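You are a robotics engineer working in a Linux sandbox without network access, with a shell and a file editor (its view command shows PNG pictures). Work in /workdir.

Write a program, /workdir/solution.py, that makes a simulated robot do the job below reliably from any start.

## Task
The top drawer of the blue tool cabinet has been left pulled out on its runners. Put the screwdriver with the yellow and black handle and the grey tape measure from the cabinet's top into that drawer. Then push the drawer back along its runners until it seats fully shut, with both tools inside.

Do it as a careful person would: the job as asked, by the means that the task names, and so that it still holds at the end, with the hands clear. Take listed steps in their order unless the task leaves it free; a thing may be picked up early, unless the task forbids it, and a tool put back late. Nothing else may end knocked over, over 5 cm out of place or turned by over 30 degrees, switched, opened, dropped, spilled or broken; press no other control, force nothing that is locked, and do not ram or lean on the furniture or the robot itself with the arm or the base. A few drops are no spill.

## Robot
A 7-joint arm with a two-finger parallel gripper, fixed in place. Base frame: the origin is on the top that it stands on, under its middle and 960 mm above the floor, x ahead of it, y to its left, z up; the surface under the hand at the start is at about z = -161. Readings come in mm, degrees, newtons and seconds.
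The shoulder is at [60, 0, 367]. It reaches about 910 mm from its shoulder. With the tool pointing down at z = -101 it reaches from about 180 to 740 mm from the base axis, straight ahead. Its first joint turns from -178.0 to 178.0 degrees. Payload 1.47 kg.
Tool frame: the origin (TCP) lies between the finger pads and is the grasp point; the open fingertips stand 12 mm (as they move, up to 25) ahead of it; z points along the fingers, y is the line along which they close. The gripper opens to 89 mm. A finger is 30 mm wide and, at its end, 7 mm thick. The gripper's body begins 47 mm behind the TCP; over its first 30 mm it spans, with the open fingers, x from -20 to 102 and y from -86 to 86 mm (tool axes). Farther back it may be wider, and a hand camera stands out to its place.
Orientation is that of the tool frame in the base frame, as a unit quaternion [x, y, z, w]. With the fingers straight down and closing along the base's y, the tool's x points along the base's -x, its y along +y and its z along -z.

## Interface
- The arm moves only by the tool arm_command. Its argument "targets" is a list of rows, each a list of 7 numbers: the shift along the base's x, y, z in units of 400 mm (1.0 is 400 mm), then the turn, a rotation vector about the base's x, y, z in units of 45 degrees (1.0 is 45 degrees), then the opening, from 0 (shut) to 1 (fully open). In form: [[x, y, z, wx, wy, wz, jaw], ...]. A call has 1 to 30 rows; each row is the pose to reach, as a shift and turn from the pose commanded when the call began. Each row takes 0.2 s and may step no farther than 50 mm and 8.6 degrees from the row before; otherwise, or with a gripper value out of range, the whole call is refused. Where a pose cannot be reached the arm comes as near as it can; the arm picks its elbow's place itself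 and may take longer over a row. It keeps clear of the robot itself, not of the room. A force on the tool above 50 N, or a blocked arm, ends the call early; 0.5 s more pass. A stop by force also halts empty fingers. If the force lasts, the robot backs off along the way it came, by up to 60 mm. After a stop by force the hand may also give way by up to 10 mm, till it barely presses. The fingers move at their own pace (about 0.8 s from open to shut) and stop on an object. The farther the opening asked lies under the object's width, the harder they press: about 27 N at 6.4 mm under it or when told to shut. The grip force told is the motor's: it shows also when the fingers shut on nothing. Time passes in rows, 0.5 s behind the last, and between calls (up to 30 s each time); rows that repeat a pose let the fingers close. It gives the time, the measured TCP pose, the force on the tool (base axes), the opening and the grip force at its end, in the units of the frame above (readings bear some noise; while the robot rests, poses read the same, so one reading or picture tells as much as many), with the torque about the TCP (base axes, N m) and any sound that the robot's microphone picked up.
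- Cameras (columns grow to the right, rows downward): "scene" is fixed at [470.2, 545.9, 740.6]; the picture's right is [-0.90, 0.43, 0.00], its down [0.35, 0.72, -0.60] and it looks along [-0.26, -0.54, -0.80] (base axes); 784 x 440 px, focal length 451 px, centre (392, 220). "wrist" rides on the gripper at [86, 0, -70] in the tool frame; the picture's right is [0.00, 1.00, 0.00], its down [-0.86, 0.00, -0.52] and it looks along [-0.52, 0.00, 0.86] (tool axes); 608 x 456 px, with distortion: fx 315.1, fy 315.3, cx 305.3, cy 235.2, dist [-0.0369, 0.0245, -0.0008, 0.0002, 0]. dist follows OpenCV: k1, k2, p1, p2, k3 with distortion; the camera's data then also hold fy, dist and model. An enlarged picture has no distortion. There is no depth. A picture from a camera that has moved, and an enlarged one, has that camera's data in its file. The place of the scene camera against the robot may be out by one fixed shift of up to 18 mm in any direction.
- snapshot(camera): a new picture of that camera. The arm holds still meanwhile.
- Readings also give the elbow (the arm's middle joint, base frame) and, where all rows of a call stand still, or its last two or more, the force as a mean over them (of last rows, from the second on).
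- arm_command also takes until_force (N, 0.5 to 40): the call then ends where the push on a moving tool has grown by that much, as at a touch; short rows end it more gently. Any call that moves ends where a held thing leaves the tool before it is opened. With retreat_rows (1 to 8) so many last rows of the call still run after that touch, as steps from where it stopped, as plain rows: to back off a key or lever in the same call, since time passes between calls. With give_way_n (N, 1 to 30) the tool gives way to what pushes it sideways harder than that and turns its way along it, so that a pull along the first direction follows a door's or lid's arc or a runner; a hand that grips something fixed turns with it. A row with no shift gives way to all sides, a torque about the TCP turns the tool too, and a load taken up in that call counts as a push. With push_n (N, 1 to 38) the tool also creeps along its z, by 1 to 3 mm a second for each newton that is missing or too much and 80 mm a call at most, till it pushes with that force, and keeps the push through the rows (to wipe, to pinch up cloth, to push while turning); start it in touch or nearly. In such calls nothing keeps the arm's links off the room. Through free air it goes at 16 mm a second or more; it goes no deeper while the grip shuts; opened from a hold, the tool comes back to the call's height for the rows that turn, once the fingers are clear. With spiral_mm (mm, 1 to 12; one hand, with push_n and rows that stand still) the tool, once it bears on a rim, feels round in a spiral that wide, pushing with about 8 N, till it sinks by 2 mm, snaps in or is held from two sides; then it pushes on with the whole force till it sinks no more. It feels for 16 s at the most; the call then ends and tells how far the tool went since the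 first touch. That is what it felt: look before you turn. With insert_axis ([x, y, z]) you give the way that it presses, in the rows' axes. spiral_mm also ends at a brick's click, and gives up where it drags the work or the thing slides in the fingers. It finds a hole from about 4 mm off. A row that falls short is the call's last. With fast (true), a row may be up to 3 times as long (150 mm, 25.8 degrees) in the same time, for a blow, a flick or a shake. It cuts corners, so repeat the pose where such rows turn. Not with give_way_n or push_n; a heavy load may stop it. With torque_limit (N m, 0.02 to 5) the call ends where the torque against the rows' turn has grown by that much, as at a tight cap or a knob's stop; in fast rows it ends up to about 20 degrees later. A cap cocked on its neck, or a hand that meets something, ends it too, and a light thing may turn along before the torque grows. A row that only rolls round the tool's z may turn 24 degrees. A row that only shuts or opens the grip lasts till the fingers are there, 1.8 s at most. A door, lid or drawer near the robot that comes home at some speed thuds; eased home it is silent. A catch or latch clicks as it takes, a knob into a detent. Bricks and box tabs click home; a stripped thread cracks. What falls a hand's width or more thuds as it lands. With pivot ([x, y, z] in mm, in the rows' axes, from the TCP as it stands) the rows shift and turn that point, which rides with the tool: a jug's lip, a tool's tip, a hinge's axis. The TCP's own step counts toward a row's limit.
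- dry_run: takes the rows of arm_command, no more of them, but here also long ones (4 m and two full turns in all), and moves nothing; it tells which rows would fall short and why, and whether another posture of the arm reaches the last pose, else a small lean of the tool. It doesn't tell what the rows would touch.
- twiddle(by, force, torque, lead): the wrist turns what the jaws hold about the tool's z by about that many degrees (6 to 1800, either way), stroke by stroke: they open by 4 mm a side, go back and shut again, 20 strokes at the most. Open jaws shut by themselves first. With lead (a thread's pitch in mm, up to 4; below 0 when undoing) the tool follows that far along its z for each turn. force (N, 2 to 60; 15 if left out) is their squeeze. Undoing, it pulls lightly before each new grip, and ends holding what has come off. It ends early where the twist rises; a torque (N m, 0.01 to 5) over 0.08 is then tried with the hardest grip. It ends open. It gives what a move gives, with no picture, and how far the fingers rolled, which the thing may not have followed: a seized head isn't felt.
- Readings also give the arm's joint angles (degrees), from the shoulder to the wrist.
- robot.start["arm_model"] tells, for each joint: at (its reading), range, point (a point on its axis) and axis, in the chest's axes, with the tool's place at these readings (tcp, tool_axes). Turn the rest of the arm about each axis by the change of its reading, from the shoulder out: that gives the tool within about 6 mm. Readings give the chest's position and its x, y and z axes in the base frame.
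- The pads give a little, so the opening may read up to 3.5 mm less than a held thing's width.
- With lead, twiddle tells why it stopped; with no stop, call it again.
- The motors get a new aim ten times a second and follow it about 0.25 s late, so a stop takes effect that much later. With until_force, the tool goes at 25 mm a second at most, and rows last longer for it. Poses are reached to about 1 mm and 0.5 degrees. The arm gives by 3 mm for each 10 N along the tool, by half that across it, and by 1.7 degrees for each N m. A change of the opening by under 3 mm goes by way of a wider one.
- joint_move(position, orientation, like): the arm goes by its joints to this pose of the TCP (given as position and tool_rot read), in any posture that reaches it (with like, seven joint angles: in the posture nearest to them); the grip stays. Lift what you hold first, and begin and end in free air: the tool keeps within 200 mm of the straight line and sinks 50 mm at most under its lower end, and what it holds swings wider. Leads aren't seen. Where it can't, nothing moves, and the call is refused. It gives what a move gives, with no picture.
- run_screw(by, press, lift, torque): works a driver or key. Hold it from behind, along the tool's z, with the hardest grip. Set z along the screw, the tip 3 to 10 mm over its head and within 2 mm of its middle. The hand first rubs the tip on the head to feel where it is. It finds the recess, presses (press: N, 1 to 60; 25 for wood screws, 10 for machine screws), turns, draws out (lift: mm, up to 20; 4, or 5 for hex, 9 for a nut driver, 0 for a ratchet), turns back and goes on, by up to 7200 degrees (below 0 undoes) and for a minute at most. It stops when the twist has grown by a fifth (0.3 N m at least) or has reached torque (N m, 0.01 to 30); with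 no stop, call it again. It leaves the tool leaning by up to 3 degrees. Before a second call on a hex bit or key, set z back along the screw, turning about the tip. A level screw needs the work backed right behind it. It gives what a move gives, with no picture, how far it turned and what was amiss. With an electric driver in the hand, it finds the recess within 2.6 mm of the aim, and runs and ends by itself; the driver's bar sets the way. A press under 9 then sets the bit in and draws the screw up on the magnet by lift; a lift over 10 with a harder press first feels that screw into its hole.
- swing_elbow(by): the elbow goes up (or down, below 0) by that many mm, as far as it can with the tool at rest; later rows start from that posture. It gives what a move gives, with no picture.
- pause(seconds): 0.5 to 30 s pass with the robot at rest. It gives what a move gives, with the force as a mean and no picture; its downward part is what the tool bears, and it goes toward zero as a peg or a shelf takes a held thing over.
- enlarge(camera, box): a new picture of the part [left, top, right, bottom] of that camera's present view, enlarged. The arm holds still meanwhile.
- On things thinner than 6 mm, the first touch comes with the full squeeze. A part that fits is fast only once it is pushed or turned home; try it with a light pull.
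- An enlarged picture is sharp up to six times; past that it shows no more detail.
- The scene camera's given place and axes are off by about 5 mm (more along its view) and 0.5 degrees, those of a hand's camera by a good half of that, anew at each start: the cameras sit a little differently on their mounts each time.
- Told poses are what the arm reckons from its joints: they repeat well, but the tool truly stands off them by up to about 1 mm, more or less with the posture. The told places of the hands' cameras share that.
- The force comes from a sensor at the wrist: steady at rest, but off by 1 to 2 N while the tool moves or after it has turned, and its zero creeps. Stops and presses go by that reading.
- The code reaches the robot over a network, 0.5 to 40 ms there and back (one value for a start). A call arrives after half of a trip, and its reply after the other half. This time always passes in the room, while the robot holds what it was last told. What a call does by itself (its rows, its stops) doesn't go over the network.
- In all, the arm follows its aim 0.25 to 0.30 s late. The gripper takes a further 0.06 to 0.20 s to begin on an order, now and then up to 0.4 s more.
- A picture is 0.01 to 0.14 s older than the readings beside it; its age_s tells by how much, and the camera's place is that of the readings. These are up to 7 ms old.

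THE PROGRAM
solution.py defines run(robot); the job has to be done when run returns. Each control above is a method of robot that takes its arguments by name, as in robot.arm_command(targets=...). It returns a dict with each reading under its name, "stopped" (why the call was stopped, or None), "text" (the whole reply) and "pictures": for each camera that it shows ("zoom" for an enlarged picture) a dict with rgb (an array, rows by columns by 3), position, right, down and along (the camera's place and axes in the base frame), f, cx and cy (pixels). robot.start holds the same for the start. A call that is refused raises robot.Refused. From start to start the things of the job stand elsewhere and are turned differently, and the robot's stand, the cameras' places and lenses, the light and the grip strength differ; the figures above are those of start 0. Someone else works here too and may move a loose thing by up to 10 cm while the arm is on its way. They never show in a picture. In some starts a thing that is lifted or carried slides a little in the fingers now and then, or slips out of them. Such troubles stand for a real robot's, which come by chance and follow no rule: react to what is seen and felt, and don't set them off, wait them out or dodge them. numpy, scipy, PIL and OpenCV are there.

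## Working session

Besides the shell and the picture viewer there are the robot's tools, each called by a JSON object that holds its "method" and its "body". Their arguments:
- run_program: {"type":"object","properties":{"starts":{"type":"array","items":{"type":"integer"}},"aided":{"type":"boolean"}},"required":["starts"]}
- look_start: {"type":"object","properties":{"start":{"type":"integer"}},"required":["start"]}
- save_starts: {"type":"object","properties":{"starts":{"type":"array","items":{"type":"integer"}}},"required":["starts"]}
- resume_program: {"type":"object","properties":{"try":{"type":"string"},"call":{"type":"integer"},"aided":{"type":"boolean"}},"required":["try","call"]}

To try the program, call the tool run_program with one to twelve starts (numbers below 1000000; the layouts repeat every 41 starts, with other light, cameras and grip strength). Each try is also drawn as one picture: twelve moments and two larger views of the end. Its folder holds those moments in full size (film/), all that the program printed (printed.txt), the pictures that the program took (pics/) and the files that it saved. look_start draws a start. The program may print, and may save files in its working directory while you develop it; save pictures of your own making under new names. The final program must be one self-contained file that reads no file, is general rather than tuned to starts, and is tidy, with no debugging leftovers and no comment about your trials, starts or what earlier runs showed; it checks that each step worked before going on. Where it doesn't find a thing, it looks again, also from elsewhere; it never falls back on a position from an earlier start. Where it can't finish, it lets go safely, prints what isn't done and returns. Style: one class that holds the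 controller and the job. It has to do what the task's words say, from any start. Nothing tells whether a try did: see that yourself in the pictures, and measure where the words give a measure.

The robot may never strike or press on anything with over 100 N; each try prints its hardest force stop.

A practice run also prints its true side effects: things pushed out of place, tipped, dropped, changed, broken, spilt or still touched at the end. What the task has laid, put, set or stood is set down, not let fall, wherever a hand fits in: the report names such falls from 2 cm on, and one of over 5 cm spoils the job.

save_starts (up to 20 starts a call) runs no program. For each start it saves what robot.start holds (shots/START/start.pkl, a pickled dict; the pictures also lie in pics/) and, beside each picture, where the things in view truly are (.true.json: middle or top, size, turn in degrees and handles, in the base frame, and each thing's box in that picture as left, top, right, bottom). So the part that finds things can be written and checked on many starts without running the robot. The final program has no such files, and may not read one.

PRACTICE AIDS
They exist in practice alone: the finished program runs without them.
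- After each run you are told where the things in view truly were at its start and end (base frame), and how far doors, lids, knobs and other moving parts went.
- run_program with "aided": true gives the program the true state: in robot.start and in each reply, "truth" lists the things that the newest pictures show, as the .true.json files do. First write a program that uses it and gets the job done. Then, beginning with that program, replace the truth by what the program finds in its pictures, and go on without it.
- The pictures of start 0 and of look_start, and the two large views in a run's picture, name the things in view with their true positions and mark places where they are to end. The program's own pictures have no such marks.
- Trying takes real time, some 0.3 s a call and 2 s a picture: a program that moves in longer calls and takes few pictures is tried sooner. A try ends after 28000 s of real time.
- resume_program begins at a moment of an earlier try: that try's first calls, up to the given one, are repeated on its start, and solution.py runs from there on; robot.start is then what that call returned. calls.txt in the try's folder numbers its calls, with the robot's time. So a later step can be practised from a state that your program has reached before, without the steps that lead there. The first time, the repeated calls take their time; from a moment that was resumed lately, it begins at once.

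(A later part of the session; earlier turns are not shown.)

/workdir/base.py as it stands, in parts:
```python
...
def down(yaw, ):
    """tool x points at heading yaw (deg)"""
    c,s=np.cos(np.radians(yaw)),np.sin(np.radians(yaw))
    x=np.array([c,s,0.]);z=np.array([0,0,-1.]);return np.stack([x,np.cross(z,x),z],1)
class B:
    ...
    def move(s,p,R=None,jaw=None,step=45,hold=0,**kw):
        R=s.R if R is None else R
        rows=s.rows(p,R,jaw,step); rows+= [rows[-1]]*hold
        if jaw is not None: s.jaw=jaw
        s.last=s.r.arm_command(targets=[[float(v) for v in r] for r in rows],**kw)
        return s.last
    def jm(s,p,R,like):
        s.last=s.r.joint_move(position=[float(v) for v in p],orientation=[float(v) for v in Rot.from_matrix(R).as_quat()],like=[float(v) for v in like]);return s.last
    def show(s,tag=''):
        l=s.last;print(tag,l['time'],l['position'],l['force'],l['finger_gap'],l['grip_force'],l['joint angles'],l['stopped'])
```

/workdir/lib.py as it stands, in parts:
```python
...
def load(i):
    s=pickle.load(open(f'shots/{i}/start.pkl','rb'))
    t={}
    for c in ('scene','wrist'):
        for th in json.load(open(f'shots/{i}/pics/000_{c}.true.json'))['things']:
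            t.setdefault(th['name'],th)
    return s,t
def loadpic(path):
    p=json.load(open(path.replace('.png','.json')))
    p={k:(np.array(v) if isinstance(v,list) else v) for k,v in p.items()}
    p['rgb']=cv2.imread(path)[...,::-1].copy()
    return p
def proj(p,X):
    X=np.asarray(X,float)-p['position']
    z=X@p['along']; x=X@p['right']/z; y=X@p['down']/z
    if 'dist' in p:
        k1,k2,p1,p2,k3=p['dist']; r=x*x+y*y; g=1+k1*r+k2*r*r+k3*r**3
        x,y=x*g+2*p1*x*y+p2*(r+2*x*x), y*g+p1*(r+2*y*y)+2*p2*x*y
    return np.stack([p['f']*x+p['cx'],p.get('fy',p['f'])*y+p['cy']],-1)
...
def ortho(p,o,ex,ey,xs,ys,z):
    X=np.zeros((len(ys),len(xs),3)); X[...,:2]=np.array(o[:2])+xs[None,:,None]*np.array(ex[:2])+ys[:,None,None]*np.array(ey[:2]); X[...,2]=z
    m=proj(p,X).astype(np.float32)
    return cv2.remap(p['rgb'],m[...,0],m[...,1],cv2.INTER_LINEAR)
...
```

```bash
cd /workdir; ls runs/004_start19 runs/004_start19/pics; sed -e "s/, 'truth'.*//" runs/004_start19/printed.txt | cut -c1-420 | grep -v "^truth"; cat runs/004_start19/calls.txt | cut -c1-150 | head -8
```

```text
runs/004_start19:
calls.txt
film
film.png
hand.pkl
pics
printed.txt
solution.py

runs/004_start19/pics:
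000_scene.json
000_scene.png
000_wrist.json
000_wrist.png
005_zoom.json
005_zoom.png
007_zoom.json
007_zoom.png
010_zoom.json
010_zoom.png
012_zoom.json
012_zoom.png
015_zoom.json
015_zoom.png
017_zoom.json
017_zoom.png
time: 3.2
position: [379.8, -39.9, 250.1]
tool_rot: [1.0, 0.0, 0.0, -0.002]
force: [0.0, -0.3, -0.3]
wrist_torque: [0.07, 0.01, -0.02]
finger_gap: 88.9
grip_force: 0.0
joint angles: [-7.2, -23.0, -0.1, 152.9, 0.2, 50.1, -7.4]
elbow: [-6.1, 7.9, 656.9]
chest position: [-0.1, 0.0, 367.0]
chest axes: [[1.0, 0.0, 0.0], [0.0, 1.0, 0.0], [0.0, 0.0, 1.0]]
dict_keys(['stopped', 'text', 'time', 'position', 'tool_rot', 'force', 'wrist_torque', 'finger_gap', 'grip_force', 'joint angles', 'elbow', 'chest position', 'chest axes'
time: 6.2
position: [379.8, -39.9, 170.0]
tool_rot: [0.831, -0.418, 0.327, 0.165]
force: [0.0, -0.2, -0.3]
wrist_torque: [0.02, -0.03, -0.02]
finger_gap: 88.9
grip_force: 0.2
joint angles: [-25.8, -15.0, 34.6, 166.6, -83.2, 29.2, 139.3]
elbow: [42.0, 42.0, 660.8]
joints allow a turn about the tool's z of: [30.0, -310.0]
chest position: [-0.1, 0.0, 367.0]
chest axes: [[1.0, 0.0, 0.0], [0.0, 1.0, 0.0], [0.0, 0.0, 1.0]]
dict_keys([])
 7.9 [380.1, -40.2, 170.2] [0.1, -0.1, -0.2] 88.9 0.0 [-25.7, -14.9, 34.5, 166.5, -83.1, 29.2, 139.1] None
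 9.7 [380.1, -40.2, 170.2] [0.1, -0.2, -0.1] 52.8 0.1 [-25.7, -14.9, 34.5, 166.5, -83.1, 29.2, 139.1] None
 11.5 [380.3, -40.2, 169.9] [-0.1, -0.1, -0.2] 30.7 0.0 [-25.8, -14.8, 34.6, 166.5, -83.9, 29.3, 139.8] None
 13.3 [379.7, -39.5, 169.8] [0.0, -0.2, -0.3] 0.0 22.3 [-25.7, -14.9, 34.7, 166.7, -83.6, 29.3, 139.7] None
1.64 times; it has an f, cx and cy of its own (440, 784, 3)
 17.3 [380.3, -40.1, 170.1] [0.3, 0.0, -0.3] 0.0 21.9 [-22.4, -14.4, 31.1, 166.5, -83.8, 30.1, 49.4] None
 19.1 [380.3, -40.1, 170.0] [0.1, 0.0, -0.2] 88.9 0.3 [-22.4, -14.3, 31.1, 166.5, -83.9, 30.1, 49.5] None
 21.1 [329.4, 100.5, 200.1] [-0.1, -0.6, -0.2] 88.9 0.1 [12.1, -24.0, 9.1, 163.0, 6.0, 41.0, 15.8] None
(200, 100, 15) 0 {'stopped': None, 'text': "would fall short: row 4, 5, 6, 7 (row 4: the arm would meet the robot's body; short by 21.0 mm and 0.0 degrees; another posture of the arm reaches the last pose)", 'would fall short': "row 4, 5, 6, 7 (row 4: the arm would meet the robot's body; short by 21.0 mm and 0.0 degrees; another posture of the arm reaches the last pose)"
(170, 100, 15) 0 {'stopped': None, 'text': 'would fall short: row 2, 3, 4, 5, 6, 7 (row 2: joint 2, 4 at its end (1 is at the shoulder); short by 16.0 mm and 0.0 degrees; no clear posture reaches the last pose from here; it does with the tool turned by [0.0, 15.0, 0.0] degrees about the base axes)', 'would fall short': 'row 2, 3, 4, 5, 6, 7 (row 2: joint 2, 4 at its end (1 is at the shoulder); short by 16.0 mm and 0.
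(150, 100, 15) 0 {'stopped': None, 'text': 'would fall short: row 1, 2, 3, 4, 5, 6, 7 (row 1: joint 2, 4 at its end (1 is at the shoulder); short by 5.0 mm and 0.0 degrees; no clear posture reaches the last pose from here; it does with the tool turned by [0.0, 30.0, 0.0] degrees about the base axes)', 'would fall short': 'row 1, 2, 3, 4, 5, 6, 7 (row 1: joint 2, 4 at its end (1 is at the shoulder); short by 5.0 mm an
(135, 100, 15) 0 {'stopped': None, 'text': 'would fall short: row 1, 2, 3, 4, 5, 6, 7 (row 1: joint 2, 4 at its end (1 is at the shoulder); short by 20.0 mm and 0.0 degrees; no clear posture reaches the last pose from here; it does with the tool turned by [0.0, 30.0, 0.0] degrees about the base axes)', 'would fall short': 'row 1, 2, 3, 4, 5, 6, 7 (row 1: joint 2, 4 at its end (1 is at the shoulder); short by 20.0 mm 
(100, 180, 15) 0 {'stopped': None, 'text': "would fall short: row 3, 4, 5, 6, 7 (row 3: the arm would meet the robot's body; short by 10.0 mm and 0.0 degrees; no clear posture reaches the last pose from here)", 'would fall short': "row 3, 4, 5, 6, 7 (row 3: the arm would meet the robot's body; short by 10.0 mm and 0.0 degrees; no clear posture reaches the last pose from here)"
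(200, 100, 15) 90 {'stopped': None, 'text': 'would fall short: row 4, 5, 6, 7 (row 4: joint 4 at its end (1 is at the shoulder); short by 31.0 mm and 0.0 degrees; no clear posture reaches the last pose from here; it does with the tool turned by [0.0, 30.0, 0.0] degrees about the base axes)', 'would fall short': 'row 4, 5, 6, 7 (row 4: joint 4 at its end (1 is at the shoulder); short by 31.0 mm and 0.0 degrees; no cle
(180, 100, 15) 90 {'stopped': None, 'text': 'would fall short: row 2, 3, 4, 5, 6, 7 (row 2: joint 2, 4 at its end (1 is at the shoulder); short by 7.0 mm and 0.0 degrees; no clear posture reaches the last pose from here)', 'would fall short': 'row 2, 3, 4, 5, 6, 7 (row 2: joint 2, 4 at its end (1 is at the shoulder); short by 7.0 mm and 0.0 degrees; no clear posture reaches the last pose from here)'
1 3.2 s joint_move
2 6.2 s arm_command
3 7.9 s arm_command
4 7.9 s enlarge
5 9.7 s arm_command
6 9.7 s enlarge
7 11.5 s arm_command
8 11.5 s enlarge
```

```bash
cd /workdir; python3 - <<'E'
from lib import *
from scipy.spatial.transform import Rotation as Rot
D=pickle.load(open('runs/004_start19/hand.pkl','rb'))
ims=[]
for k,(p,q,g,pic) in enumerate(D):
    R=Rot.from_quat(q).as_matrix();p=np.array(p)
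    ax=R[:,1] if k<4 else R[:,0]
    u=np.arange(-130,130,.5);v=np.arange(-200,50,.5)
    X=p+u[None,:,None]*ax+v[:,None,None]*R[:,2]
    m=proj(pic,X).astype(np.float32)
    im=cv2.remap(pic['rgb'],m[...,0],m[...,1],cv2.INTER_LINEAR)
    im=(255*(im/255)**0.6).astype(np.uint8)
    for t in range(-120,130,20):
        cv2.line(im,((t+130)*2,0),((t+130)*2,499),(255,0,0) if t==0 else (255,200,0),1) if t%40==0 else None;cv2.putText(im,str(t),((t+130)*2-10,10),0,.3,(255,0,0))
    for t in range(-200,50,20):
        cv2.line(im,(0,(t+200)*2),(519,(t+200)*2),(255,0,0) if t==0 else (255,200,0),1) if t%40==0 else None;cv2.putText(im,str(t),(0,(t+200)*2),0,.3,(255,0,0))
    cv2.putText(im,str(g),(400,480),0,.7,(255,0,0))
    ims.append(im)
cv2.imwrite('v/a.png',np.vstack([np.hstack(ims[:3]),np.hstack(ims[3:])])[...,::-1])
E
```

```text
(no output)
```

View /workdir/v/a.png

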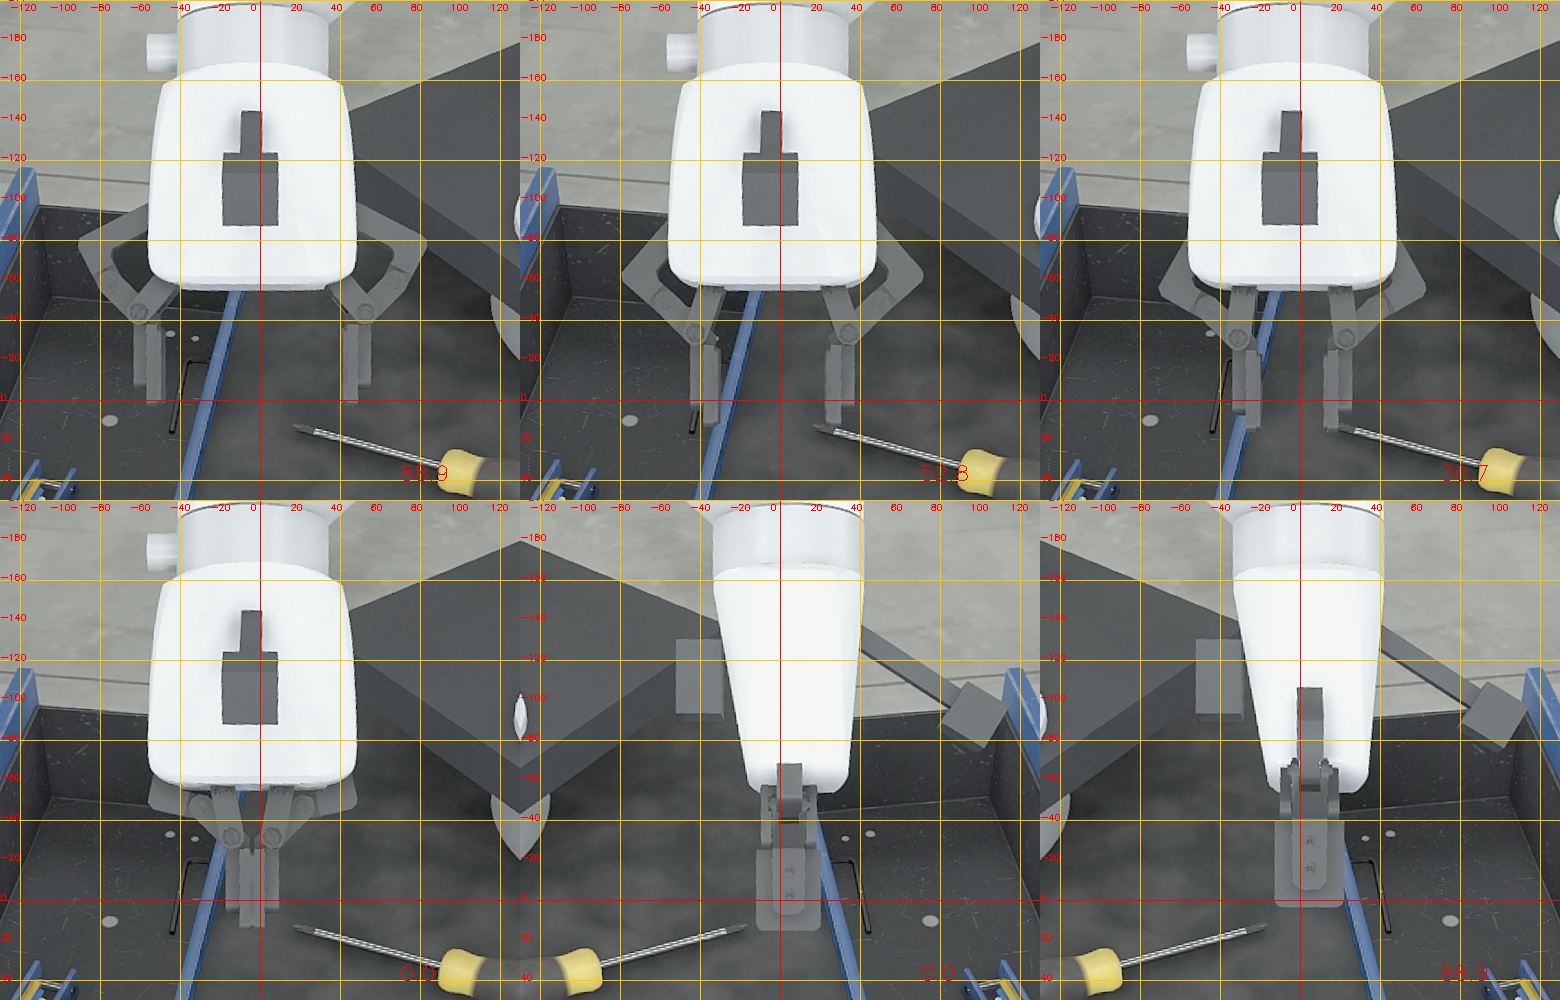

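```bash
cd /workdir; cat base.py > solution.py; cat >> solution.py <<'E'
def run(robot):
    b=B(robot)
    T={t['name']:t for t in robot.start['truth']}
    d=T['top tool cabinet drawer'];a=np.array(d['axis']);a/=np.linalg.norm(a);l=np.array([-a[1],a[0],0]);h=np.array(d['handles'][0]);h0=h-220*a;h0[2]=0
    ya=np.degrees(np.arctan2(a[1],a[0]))
    C=lambda x,y,z:h0+x*a+y*l+[0,0,z]
    b.jm(C(60,0,300),down(ya),[20,0,0,130,0,50,0]);b.show()
    def snap(): return robot.snapshot(camera='wrist')
    snap()
    b.move(C(200,0,250));b.show();snap()
    b.move(C(150,-220,200));b.show();snap()
    b.move(C(230,-250,80),down(ya-70));b.show();snap()
    tm=np.array(T['tape measure']['centre']);ty=T['tape measure']['yaw']
    b.move(tm+[40,-30,180],down(-35));b.show();snap()
    b.move(tm+[0,0,110],down(ty));b.show();snap()
    robot.enlarge(camera='wrist',box=[200,100,400,250])
    b.move(tm+[0,0,110],down(ty-90));b.show();snap()
    robot.enlarge(camera='wrist',box=[200,100,400,250])
    b.move(tm+[0,0,110],down(ty-180));b.show();snap()
    robot.enlarge(camera='wrist',box=[200,100,400,250])
    b.move(tm+[50,0,160],down(0))
    sd=np.array(T['cross screwdriver']['centre']);sy=T['cross screwdriver']['yaw']
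    b.move(sd+[70,0,150],down(0));b.show();snap()
    b.move(C(260,0,100),down(ya),jaw=0);b.show()
    b.move(C(270,0,-45),down(ya),jaw=0);b.show();snap()
    b.move(C(200,0,-45),until_force=3,step=5);b.show('touch');print((b.p-h0)@a)
    for k in range(30):
        x=(b.p-h0)@a
        st=20 if x>70 else 4
        r=b.move(C(x-st,0,-45),step=4,until_force=35);print(round((b.p-h0)@a,1),np.round(np.array(r['force'])@a,1),r['force'],r['stopped'],[t['now'] for t in r['truth'] if 'now' in t],[x for x in r['text'].split('\n') if 'sound' in x or 'hear' in x])
        if r['stopped']:break
    print(r['text'])
    b.move(b.p+30*a);b.move(b.p+[0,0,150],jaw=1);snap();robot.snapshot(camera='scene')
E
```

```text
(no output)
```

{"method": "run_program", "body": {"starts": [19], "aided": true}}

```text
start 19: the program ran to its end; ended at 73 s after 59 calls; force stops 1, the hardest at 50 N; side effects: none; picture: runs/005_start19/film.png
truly, at the start (base frame, mm): cross screwdriver middle [230.0, -35.0, 15.0], turned 62.0 degrees; top tool cabinet drawer middle [388.0, 176.0, -119.0], slid to 220.0 (shut 0.0, open 375.0); tape measure middle [246.0, -196.0, 33.0], turned 41.0 degrees; hex key set middle [407.0, 214.0, -147.0], turned 144.0 degrees; hex key middle [217.0, 266.0, -159.0], turned 132.0 degrees; hex key middle [287.0, 115.0, -159.0], turned 168.0 degrees
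truly, at the end (base frame, mm): cross screwdriver middle [230.0, -35.0, 15.0], turned 62.0 degrees; top tool cabinet drawer middle [233.0, 21.0, -119.0], slid to -0.0 (shut 0.0, open 375.0); tape measure middle [246.0, -196.0, 33.0], turned 41.0 degrees; second tool cabinet drawer middle [233.0, 21.0, -266.0], slid to 0.0 (shut 0.0, open 375.0)
truly, parts that move: top tool cabinet drawer slides from 0 (shut) to 375 (open) mm: 220 at the start, -0 to 220 on the way, -0 at the end; third tool cabinet drawer slides from 0 (shut) to 375 (open) mm: 0 at the start, 0 to 0 on the way, 0 at the end; second tool cabinet drawer slides from 0 (shut) to 375 (open) mm: 0 at the start, 0 to 0 on the way, 0 at the end
36.2, -8.2, 107.0, 8.5, 37.4, -16.7] None
 32.0 [531.9, 319.8, -45.3] [0.2, -0.2, -0.2] 0.0 22.5 [39.0, 58.3, -4.9, 96.4, 9.4, 25.7, -17.2] None
touch 34.4 [508.1, 295.8, -45.1] [-0.1, 0.1, 0.2] 0.0 22.7 [39.1, 54.5, -5.0, 105.2, 11.3, 20.7, -19.6] stopped in row 9: the force on the tool changed by as much as was asked; the commanded pose now lies on the row's line, as far along as the tool got
236.89985207035855
220.6 4.9 [3.8, 3.2, -0.1] None [203.1] []
202.0 4.7 [3.9, 2.7, 2.1] None [184.7] []
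182.9 4.8 [2.7, 4.1, 4.1] None [165.5] []
162.6 5.4 [4.1, 3.6, 3.4] None [144.8] []
142.1 4.7 [3.6, 3.1, 2.9] None [124.4] []
122.7 5.2 [3.8, 3.6, 3.0] None [104.7] []
101.2 4.5 [3.6, 2.8, 1.2] None [83.5, 0.0] []
81.5 4.0 [3.2, 2.5, 2.2] None [63.7, 0.0] []
60.8 4.4 [4.6, 1.6, -0.4] None [43.1, 0.0] []
57.5 4.3 [4.4, 1.7, -0.5] None [39.9, 0.0] []
54.2 4.8 [3.7, 3.1, -0.7] None [36.4, 0.0] []
49.9 5.0 [3.8, 3.3, -0.6] None [32.2, 0.0] []
46.2 5.1 [3.7, 3.5, -0.7] None [28.2, 0.0] []
40.8 4.5 [3.5, 2.8, -1.0] None [23.3, 0.0] []
37.4 4.6 [2.6, 3.9, 0.4] None [19.8, 0.0] []
33.2 3.5 [1.4, 3.6, 3.0] None [15.3, 0.0] []
26.0 1.4 [1.0, 1.0, -0.7] None [8.2, 0.0] []
21.9 0.1 [0.0, 0.1, 0.1] None [1.0, 0.0] ['heard: click']
18.6 1.7 [0.6, 1.8, 0.2] None [0.9, 0.0] []
17.6 5.4 [3.0, 4.7, 0.9] None [-0.0, 0.0] []
17.6 11.6 [7.3, 9.1, -2.2] None [-0.0, 0.0] []
17.7 16.2 [10.3, 12.6, -1.6] None [-0.0, 0.0] []
17.7 20.9 [13.3, 16.3, -1.3] None [-0.0, 0.0] []
17.8 25.2 [16.3, 19.4, 0.0] None [-0.0, 0.0] []
17.8 30.0 [20.6, 21.8, -0.1] None [-0.0, 0.0] []
17.8 34.8 [23.2, 26.0, 0.0] None [-0.0, 0.0] []
18.0 38.8 [26.4, 28.5, 0.0] None [-0.0, 0.0] []
18.0 44.7 [30.5, 32.7, 2.8] None [-0.0, 0.0] []
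18.0 1.3 [0.6, 1.2, 0.3] stopped in row 2: the force on the tool passed its limit at 50 N (the readings are from after the stop); the commanded pose is now the measured one [-0.0, 0.0] []
time: 69.9
position: [353.6, 140.7, -43.4]
tool_rot: [0.92, 0.39, 0.024, -0.001]
force: [0.6, 1.2, 0.3]
wrist_torque: [0.0, 0.01, -0.01]
finger_gap: 0.0
grip_force: 22.8
joint angles: [24.2, 41.9, 3.3, 150.2, 9.2, -15.0, -28.3]
elbow: [273.0, 99.0, 549.9]
joints allow a turn about the tool's z of: [310.0, -270.0]
chest position: [-0.2, -0.1, 367.0]
chest axes: [[1.0, -0.0002, 0.0], [0.0002, 1.0, 0.0], [0.0, 0.0, 1.0]]
stops so far: 1, the hardest at 50 N
stopped in row 2: the force on the tool passed its limit at 50 N (the readings are from after the stop); the commanded pose is now the measured one
```

```bash
cd /workdir; ls runs/005_start19/pics/*.png; cat > grid.py <<'E'
import sys,cv2,numpy as np
def grid(files,out,cols=3,w=520,gamma=1):
    ims=[]
    for f in files:
        im=cv2.imread(f) if isinstance(f,str) else f
        h=int(w*0.75); s=min(w/im.shape[1],h/im.shape[0]); im=cv2.resize(im,None,fx=s,fy=s,interpolation=cv2.INTER_AREA)
        c=np.zeros((h,w,3),np.uint8);c[:im.shape[0],:im.shape[1]]=(255*(im[:h,:w]/255)**gamma).astype(np.uint8)
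        if isinstance(f,str): cv2.putText(c,f.split('/')[-1][:-4],(3,14),0,.5,(0,0,255),1)
        ims.append(c)
    while len(ims)%cols: ims.append(np.zeros_like(ims[0]))
    cv2.imwrite(out,np.vstack([np.hstack(ims[i:i+cols]) for i in range(0,len(ims),cols)]))
if __name__=='__main__': grid(sys.argv[1:],'v/a.png')
E
python3 grid.py $(ls runs/005_start19/pics/*.png | tail -n +3 | head -12); head -12 runs/005_start19/printed.txt
```

```text
runs/005_start19/pics/000_scene.png
runs/005_start19/pics/000_wrist.png
runs/005_start19/pics/002_wrist.png
runs/005_start19/pics/004_wrist.png
runs/005_start19/pics/007_wrist.png
runs/005_start19/pics/009_wrist.png
runs/005_start19/pics/012_wrist.png
runs/005_start19/pics/014_wrist.png
runs/005_start19/pics/015_zoom.png
runs/005_start19/pics/018_wrist.png
runs/005_start19/pics/019_zoom.png
runs/005_start19/pics/021_wrist.png
runs/005_start19/pics/022_zoom.png
runs/005_start19/pics/026_wrist.png
runs/005_start19/pics/030_wrist.png
runs/005_start19/pics/070_wrist.png
runs/005_start19/pics/071_scene.png
 3.0 [383.0, 170.9, 299.9] [-0.1, -0.3, -0.2] 88.9 0.0 [26.3, -18.2, 1.5, 140.0, 0.6, 58.4, -17.6] None
 4.6 [481.7, 270.7, 249.7] [-0.1, -0.2, -0.3] 88.9 0.2 [28.2, 11.0, 4.7, 116.7, -1.1, 52.5, -11.6] None
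 6.4 [602.6, 77.9, 200.2] [0.3, 0.0, 0.1] 88.9 0.2 [10.7, 23.4, -2.9, 107.9, 1.6, 48.9, -38.1] None
 8.9 [678.8, 114.5, 79.7] [-0.2, -0.2, -0.5] 88.9 0.1 [20.6, 50.8, -12.9, 85.1, 14.0, 45.7, 27.6] None
 12.6 [287.6, -226.4, 214.4] [-0.2, -0.1, -0.3] 88.9 0.1 [-6.3, -23.8, -40.2, 155.6, -21.7, 44.8, 6.8] None
 15.4 [245.3, -195.1, 142.2] [0.0, -0.2, 0.0] 88.9 0.0 [3.4, -24.5, -60.0, 166.7, -41.0, 33.3, -59.3] None
 18.4 [246.4, -196.4, 142.8] [0.1, -0.1, -0.1] 88.9 0.1 [-11.7, -18.4, -41.4, 167.9, -26.0, 28.8, 20.7] None
 21.4 [245.9, -196.4, 142.5] [0.2, -0.1, -0.2] 88.9 0.1 [-25.7, -16.0, -24.8, 168.5, -15.3, 27.0, 103.2] None
 27.1 [299.2, -34.2, 165.5] [-0.1, -0.4, -0.3] 88.9 0.0 [12.4, -30.3, -26.8, 172.8, -22.5, 37.0, 7.1] None
 30.5 [523.1, 311.0, 99.8] [0.1, -0.2, 0.0] 0.0 22.8 [41.5, 36.2, -8.2, 107.0, 8.5, 37.4, -16.7] None
 32.0 [531.9, 319.8, -45.3] [0.2, -0.2, -0.2] 0.0 22.5 [39.0, 58.3, -4.9, 96.4, 9.4, 25.7, -17.2] None
touch 34.4 [508.1, 295.8, -45.1] [-0.1, 0.1, 0.2] 0.0 22.7 [39.1, 54.5, -5.0, 105.2, 11.3, 20.7, -19.6] stopped in row 9: the force on the tool changed by as much as was asked; the commanded pose now lies on the row's line, as far along as the tool got
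```

View /workdir/v/a.png

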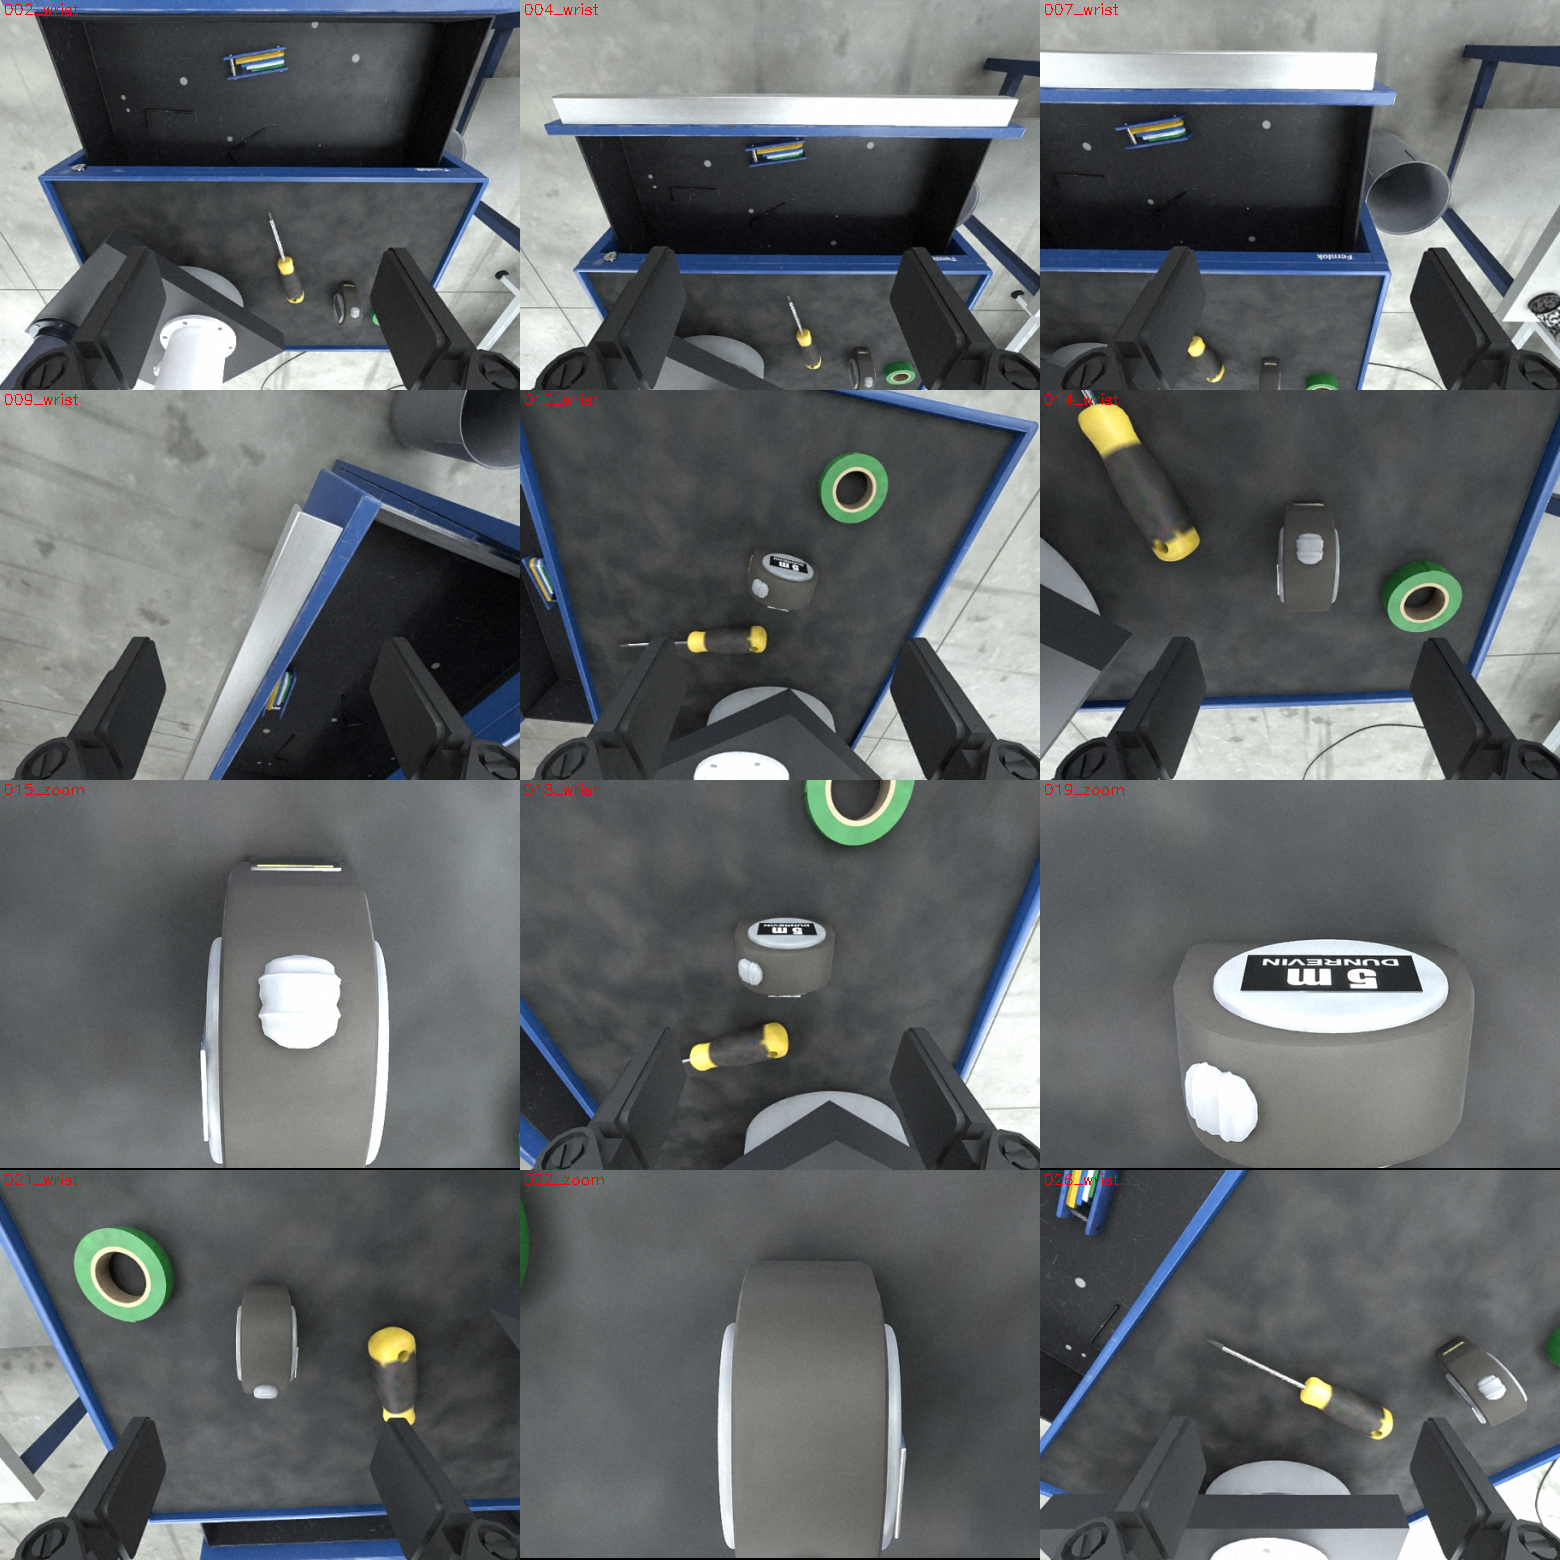

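```bash
cd /workdir; python3 - <<'E'
from lib import *
s,t=load(19); d=t['top tool cabinet drawer']; a=np.array(d['axis']);a/=np.linalg.norm(a); l=np.array([-a[1],a[0],0]); h=np.array(d['handles'][0])-220*a;h[2]=0
# section in (a,z): average along l, per view, shown as edge strength
A=np.arange(-80,260,.25);Z=np.arange(30,-180,-.25)
out=np.zeros((len(Z),len(A),3))
for k,f in enumerate(['002','004','030']):
    p=loadpic(f'runs/005_start19/pics/{f}_wrist.png')
    acc=0
    for L in np.arange(-30,31,10) if f=='030' else np.arange(-120,-60,6):
        X=h+A[None,:,None]*a+L*l+Z[:,None,None]*np.array([0,0,1.])
        m=proj(p,X).astype(np.float32)
        acc=acc+cv2.remap(p['rgb'],m[...,0],m[...,1],cv2.INTER_CUBIC).astype(float)
    g=np.log(acc/10+20)
    g=cv2.GaussianBlur(g,(0,0),1.5)
    e=np.sqrt((cv2.Sobel(g,6,1,0)**2+cv2.Sobel(g,6,0,1)**2).sum(-1))
    out[...,k]=np.clip(e/np.percentile(e,99),0,1)
im=(out*255).astype(np.uint8)
for v in range(-80,260,20): cv2.putText(im,str(v),((v+80)*4,12),0,.4,(255,255,255));cv2.line(im,((v+80)*4,0),((v+80)*4,839),(70,70,70))
for v in range(20,-180,-20): cv2.putText(im,str(v),(0,(30-v)*4),0,.4,(255,255,255));cv2.line(im,(0,(30-v)*4),(1359,(30-v)*4),(70,70,70))
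cv2.imwrite('v/a.png',im[...,::-1])
E
python3 - <<'E'
from grid import *
grid(['runs/005_start19/pics/'+f for f in ('030_wrist.png','070_wrist.png','071_scene.png')],'v/b.png')
E
```

```text
(no output)
```

View /workdir/v/a.png

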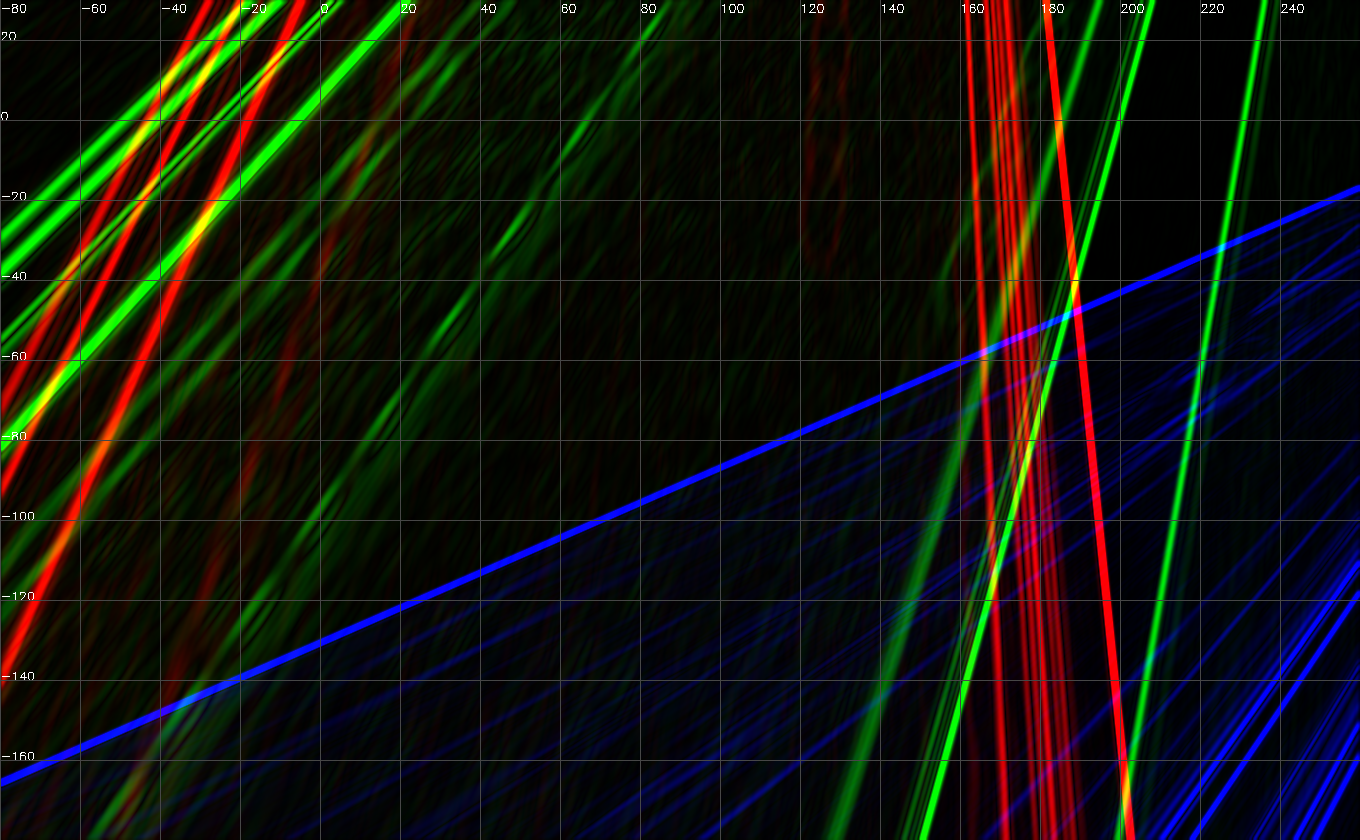

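View /workdir/v/b.png

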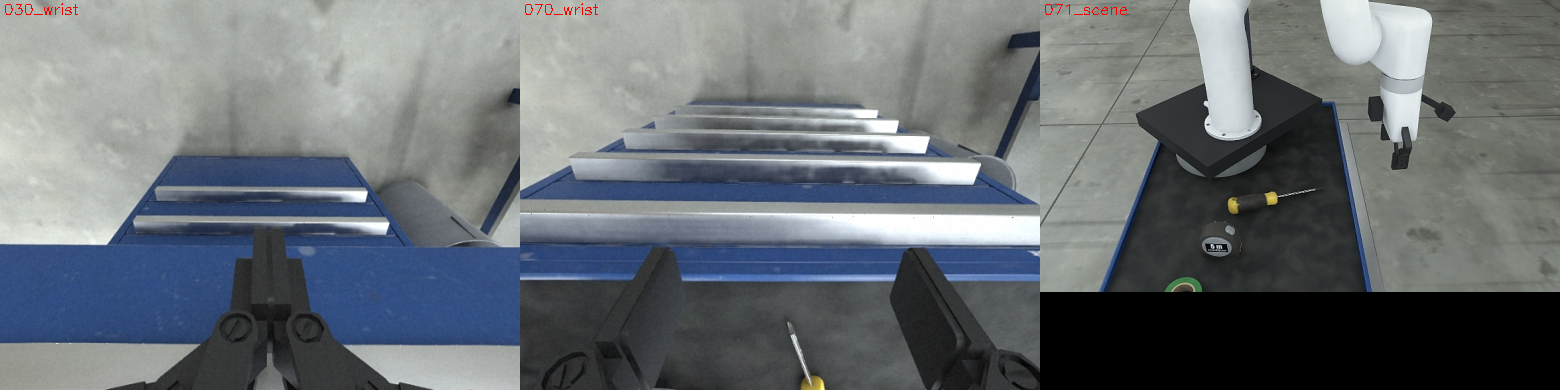

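```bash
cd /workdir; python3 - <<'E'
from lib import *
s,t=load(19); d=t['top tool cabinet drawer']; a=np.array(d['axis']);a/=np.linalg.norm(a); l=np.array([-a[1],a[0],0]); h=np.array(d['handles'][0])-252*a;h[2]=0
P=lambda f:loadpic(f'runs/005_start19/pics/{f}.png')
def prof(f,z,ax,fix,rng):
    p=P(f); acc=0
    for q in fix:
        X=h+(rng[:,None]*l+q*a if ax=='l' else rng[:,None]*a+q*l)+[0,0,z]
        m=proj(p,X[None]).astype(np.float32); acc=acc+cv2.remap(p['rgb'],m[...,0],m[...,1],cv2.INTER_CUBIC)[0].astype(float)
    acc/=len(fix)
    print(f,z,ax,' '.join(f'{r:.0f}:{c[0]:.0f}/{c[2]:.0f}' for r,c in zip(rng,acc)))
prof('002_wrist',6,'l',np.arange(-60,-20,4),np.arange(325,360,2.))
prof('002_wrist',6,'l',np.arange(-60,-20,4),np.arange(-360,-325,2.))
prof('007_wrist',6,'l',np.arange(-60,-20,4),np.arange(-360,-325,2.))
prof('014_wrist',6,'a',np.arange(-200,-150,4),np.arange(-490,-440,2.))
prof('012_wrist',6,'a',np.arange(-280,-200,4),np.arange(-490,-440,2.))
prof('004_wrist',-35,'l',np.arange(209,217,2),np.arange(300,340,2.))
prof('004_wrist',-35,'l',np.arange(209,217,2),np.arange(-340,-300,2.))
prof('007_wrist',-45,'l',np.arange(100,180,4),np.arange(-320,-280,2.))
prof('002_wrist',-161,'l',np.arange(60,150,4),np.arange(-320,-270,2.))
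ims=[]
for f,z in (('002_wrist',-161),('007_wrist',-45)):
    im=ortho(P(f),h,l,a,np.arange(-360,360.),np.arange(-100,280.),z);im=(255*(im/255)**.55).astype(np.uint8).copy()
    for v in range(-300,301,100):cv2.line(im,(v+360,0),(v+360,379),(255,0,0))
    for v in range(0,201,100):cv2.line(im,(0,v+100),(719,v+100),(255,0,0))
    ims.append(im)
top=np.hstack(ims)
sd=t['cross screwdriver'];y=np.radians(sd['yaw']);e=np.array([np.cos(y),np.sin(y),0]);n=np.array([-e[1],e[0],0])
ims=[]
for f in ('026_wrist','012_wrist'):
    im=ortho(P(f),sd['centre'],e,n,np.arange(-120,120,1/3),np.arange(-30,30,1/3),15).copy()
    for v in range(-100,101,20):cv2.line(im,((v+120)*3,0),((v+120)*3,179),(255,0,0))
    cv2.line(im,(0,90),(719,90),(255,0,0))
    ims.append(im)
mid=np.hstack(ims)
tm=t['tape measure'];y=np.radians(tm['yaw']);e=np.array([np.cos(y),np.sin(y),0]);n=np.array([-e[1],e[0],0])
ims=[]
c=np.array(tm['centre']);c[2]=0
for p,off in ((P('019_zoom'),-15),(P('012_wrist'),-15),(s['pictures']['scene'],-15),(P('026_wrist'),15)):
    u=np.arange(-45,45,.25);v=np.arange(80,-10,-.25)
    X=c+u[None,:,None]*e+off*n+v[:,None,None]*np.array([0,0,1.]);m=proj(p,X).astype(np.float32)
    im=cv2.remap(p['rgb'],m[...,0],m[...,1],cv2.INTER_CUBIC);im=(255*(im/255)**.7).astype(np.uint8).copy()
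    for q in range(-40,41,20):cv2.line(im,((q+45)*4,0),((q+45)*4,359),(255,0,0))
    for q in range(0,61,20):cv2.line(im,(0,(80-q)*4),(359,(80-q)*4),(255,0,0))
    ims.append(im)
cv2.imwrite('v/a.png',np.vstack([top,mid,np.hstack(ims)])[...,::-1])
E
```

```text
002_wrist 6 l 325:38/69 327:41/109 329:36/123 331:35/126 333:35/128 335:53/146 337:86/181 339:80/172 341:79/162 343:107/158 345:205/219 347:204/204 349:202/200 351:200/199 353:200/198 355:200/197 357:203/201 359:204/202
002_wrist 6 l -360:146/158 -358:144/156 -356:147/160 -354:138/153 -352:131/147 -350:126/157 -348:124/191 -346:100/203 -344:99/208 -342:107/209 -340:53/137 -338:17/86 -336:23/86 -334:22/82 -332:21/73 -330:53/83 -328:66/76 -326:71/76
007_wrist 6 l -360:220/217 -358:220/217 -356:222/219 -354:225/222 -352:226/224 -350:225/222 -348:224/221 -346:225/229 -344:180/221 -342:148/227 -340:172/251 -338:151/233 -336:124/197 -334:17/80 -332:24/79 -330:54/83 -328:68/76 -326:73/77
014_wrist 6 a -490:197/196 -488:203/201 -486:205/203 -484:203/201 -482:202/200 -480:202/200 -478:200/199 -476:200/200 -474:202/201 -472:206/204 -470:208/207 -468:210/217 -466:184/219 -464:89/163 -462:89/184 -460:96/194 -458:79/172 -456:35/120 -454:27/105 -452:28/104 -450:26/100 -448:23/95 -446:23/89 -444:29/76 -442:53/73
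012_wrist 6 a -490:198/197 -488:198/197 -486:198/198 -484:199/199 -482:200/200 -480:199/199 -478:199/198 -476:200/199 -474:200/199 -472:200/200 -470:201/201 -468:204/210 -466:129/181 -464:98/186 -462:84/178 -460:75/174 -458:42/128 -456:30/106 -454:26/101 -452:24/92 -450:31/70 -448:49/57 -446:56/59 -444:63/66 -442:68/71
004_wrist -35 l 300:84/164 302:84/162 304:84/162 306:87/163 308:82/161 310:83/162 312:84/162 314:83/162 316:86/164 318:83/148 320:162/186 322:188/187 324:186/182 326:186/182 328:186/182 330:183/180 332:184/180 334:186/183 336:186/183 338:183/181
004_wrist -35 l -340:134/138 -338:132/137 -336:132/136 -334:131/134 -332:131/134 -330:130/134 -328:127/132 -326:136/157 -324:143/202 -322:101/187 -320:102/195 -318:102/194 -316:102/192 -314:102/193 -312:104/194 -310:104/195 -308:102/193 -306:103/193 -304:104/192 -302:106/196
007_wrist -45 l -320:81/89 -318:83/92 -316:85/93 -314:84/92 -312:85/94 -310:80/88 -308:78/87 -306:76/85 -304:71/81 -302:105/113 -300:78/83 -298:19/22 -296:19/21 -294:19/21 -292:20/21 -290:18/20 -288:17/19 -286:15/17 -284:14/16 -282:13/14
002_wrist -161 l -320:9/10 -318:8/9 -316:8/9 -314:8/9 -312:6/7 -310:5/6 -308:6/6 -306:5/6 -304:10/12 -302:12/13 -300:11/12 -298:11/13 -296:13/14 -294:14/16 -292:16/17 -290:18/20 -288:22/24 -286:25/28 -284:29/32 -282:33/37 -280:36/39 -278:38/41 -276:41/44 -274:43/46 -272:45/49
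```

View /workdir/v/a.png

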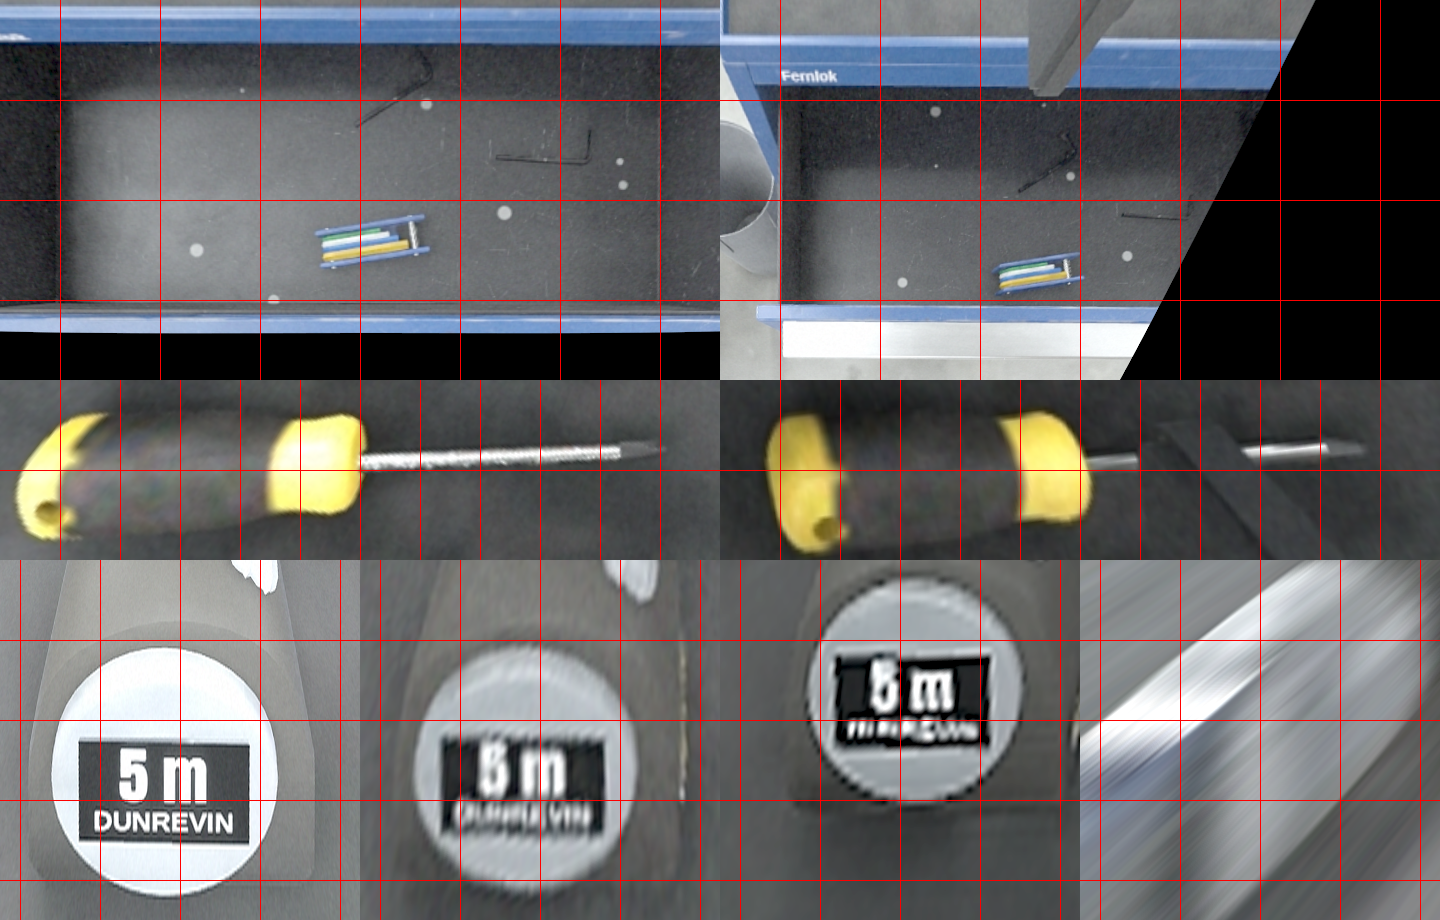

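```bash
cd /workdir; python3 - <<'E'
from lib import *
P=lambda f:loadpic(f'runs/005_start19/pics/{f}.png')
ims=[]
for f,z in (('021_wrist',0),('026_wrist',100),('012_wrist',100),('018_wrist',0),('026_wrist',70),('002_wrist',100)):
    im=ortho(P(f),(0,0),(1,0),(0,1),np.arange(-160,200,.75),np.arange(-180,260,1.),z);im=(255*(im/255)**.6).astype(np.uint8).copy()
    for v in (-100,0,100,125):cv2.line(im,(int((v+160)/.75),0),(int((v+160)/.75),439),(255,0,0))
    for v in (-125,0,100,225):cv2.line(im,(0,v+180),(479,v+180),(255,0,0))
    ims.append(im)
cv2.imwrite('v/a.png',np.vstack([np.hstack(ims[:3]),np.hstack(ims[3:])])[...,::-1])
E
```

```text
(no output)
```

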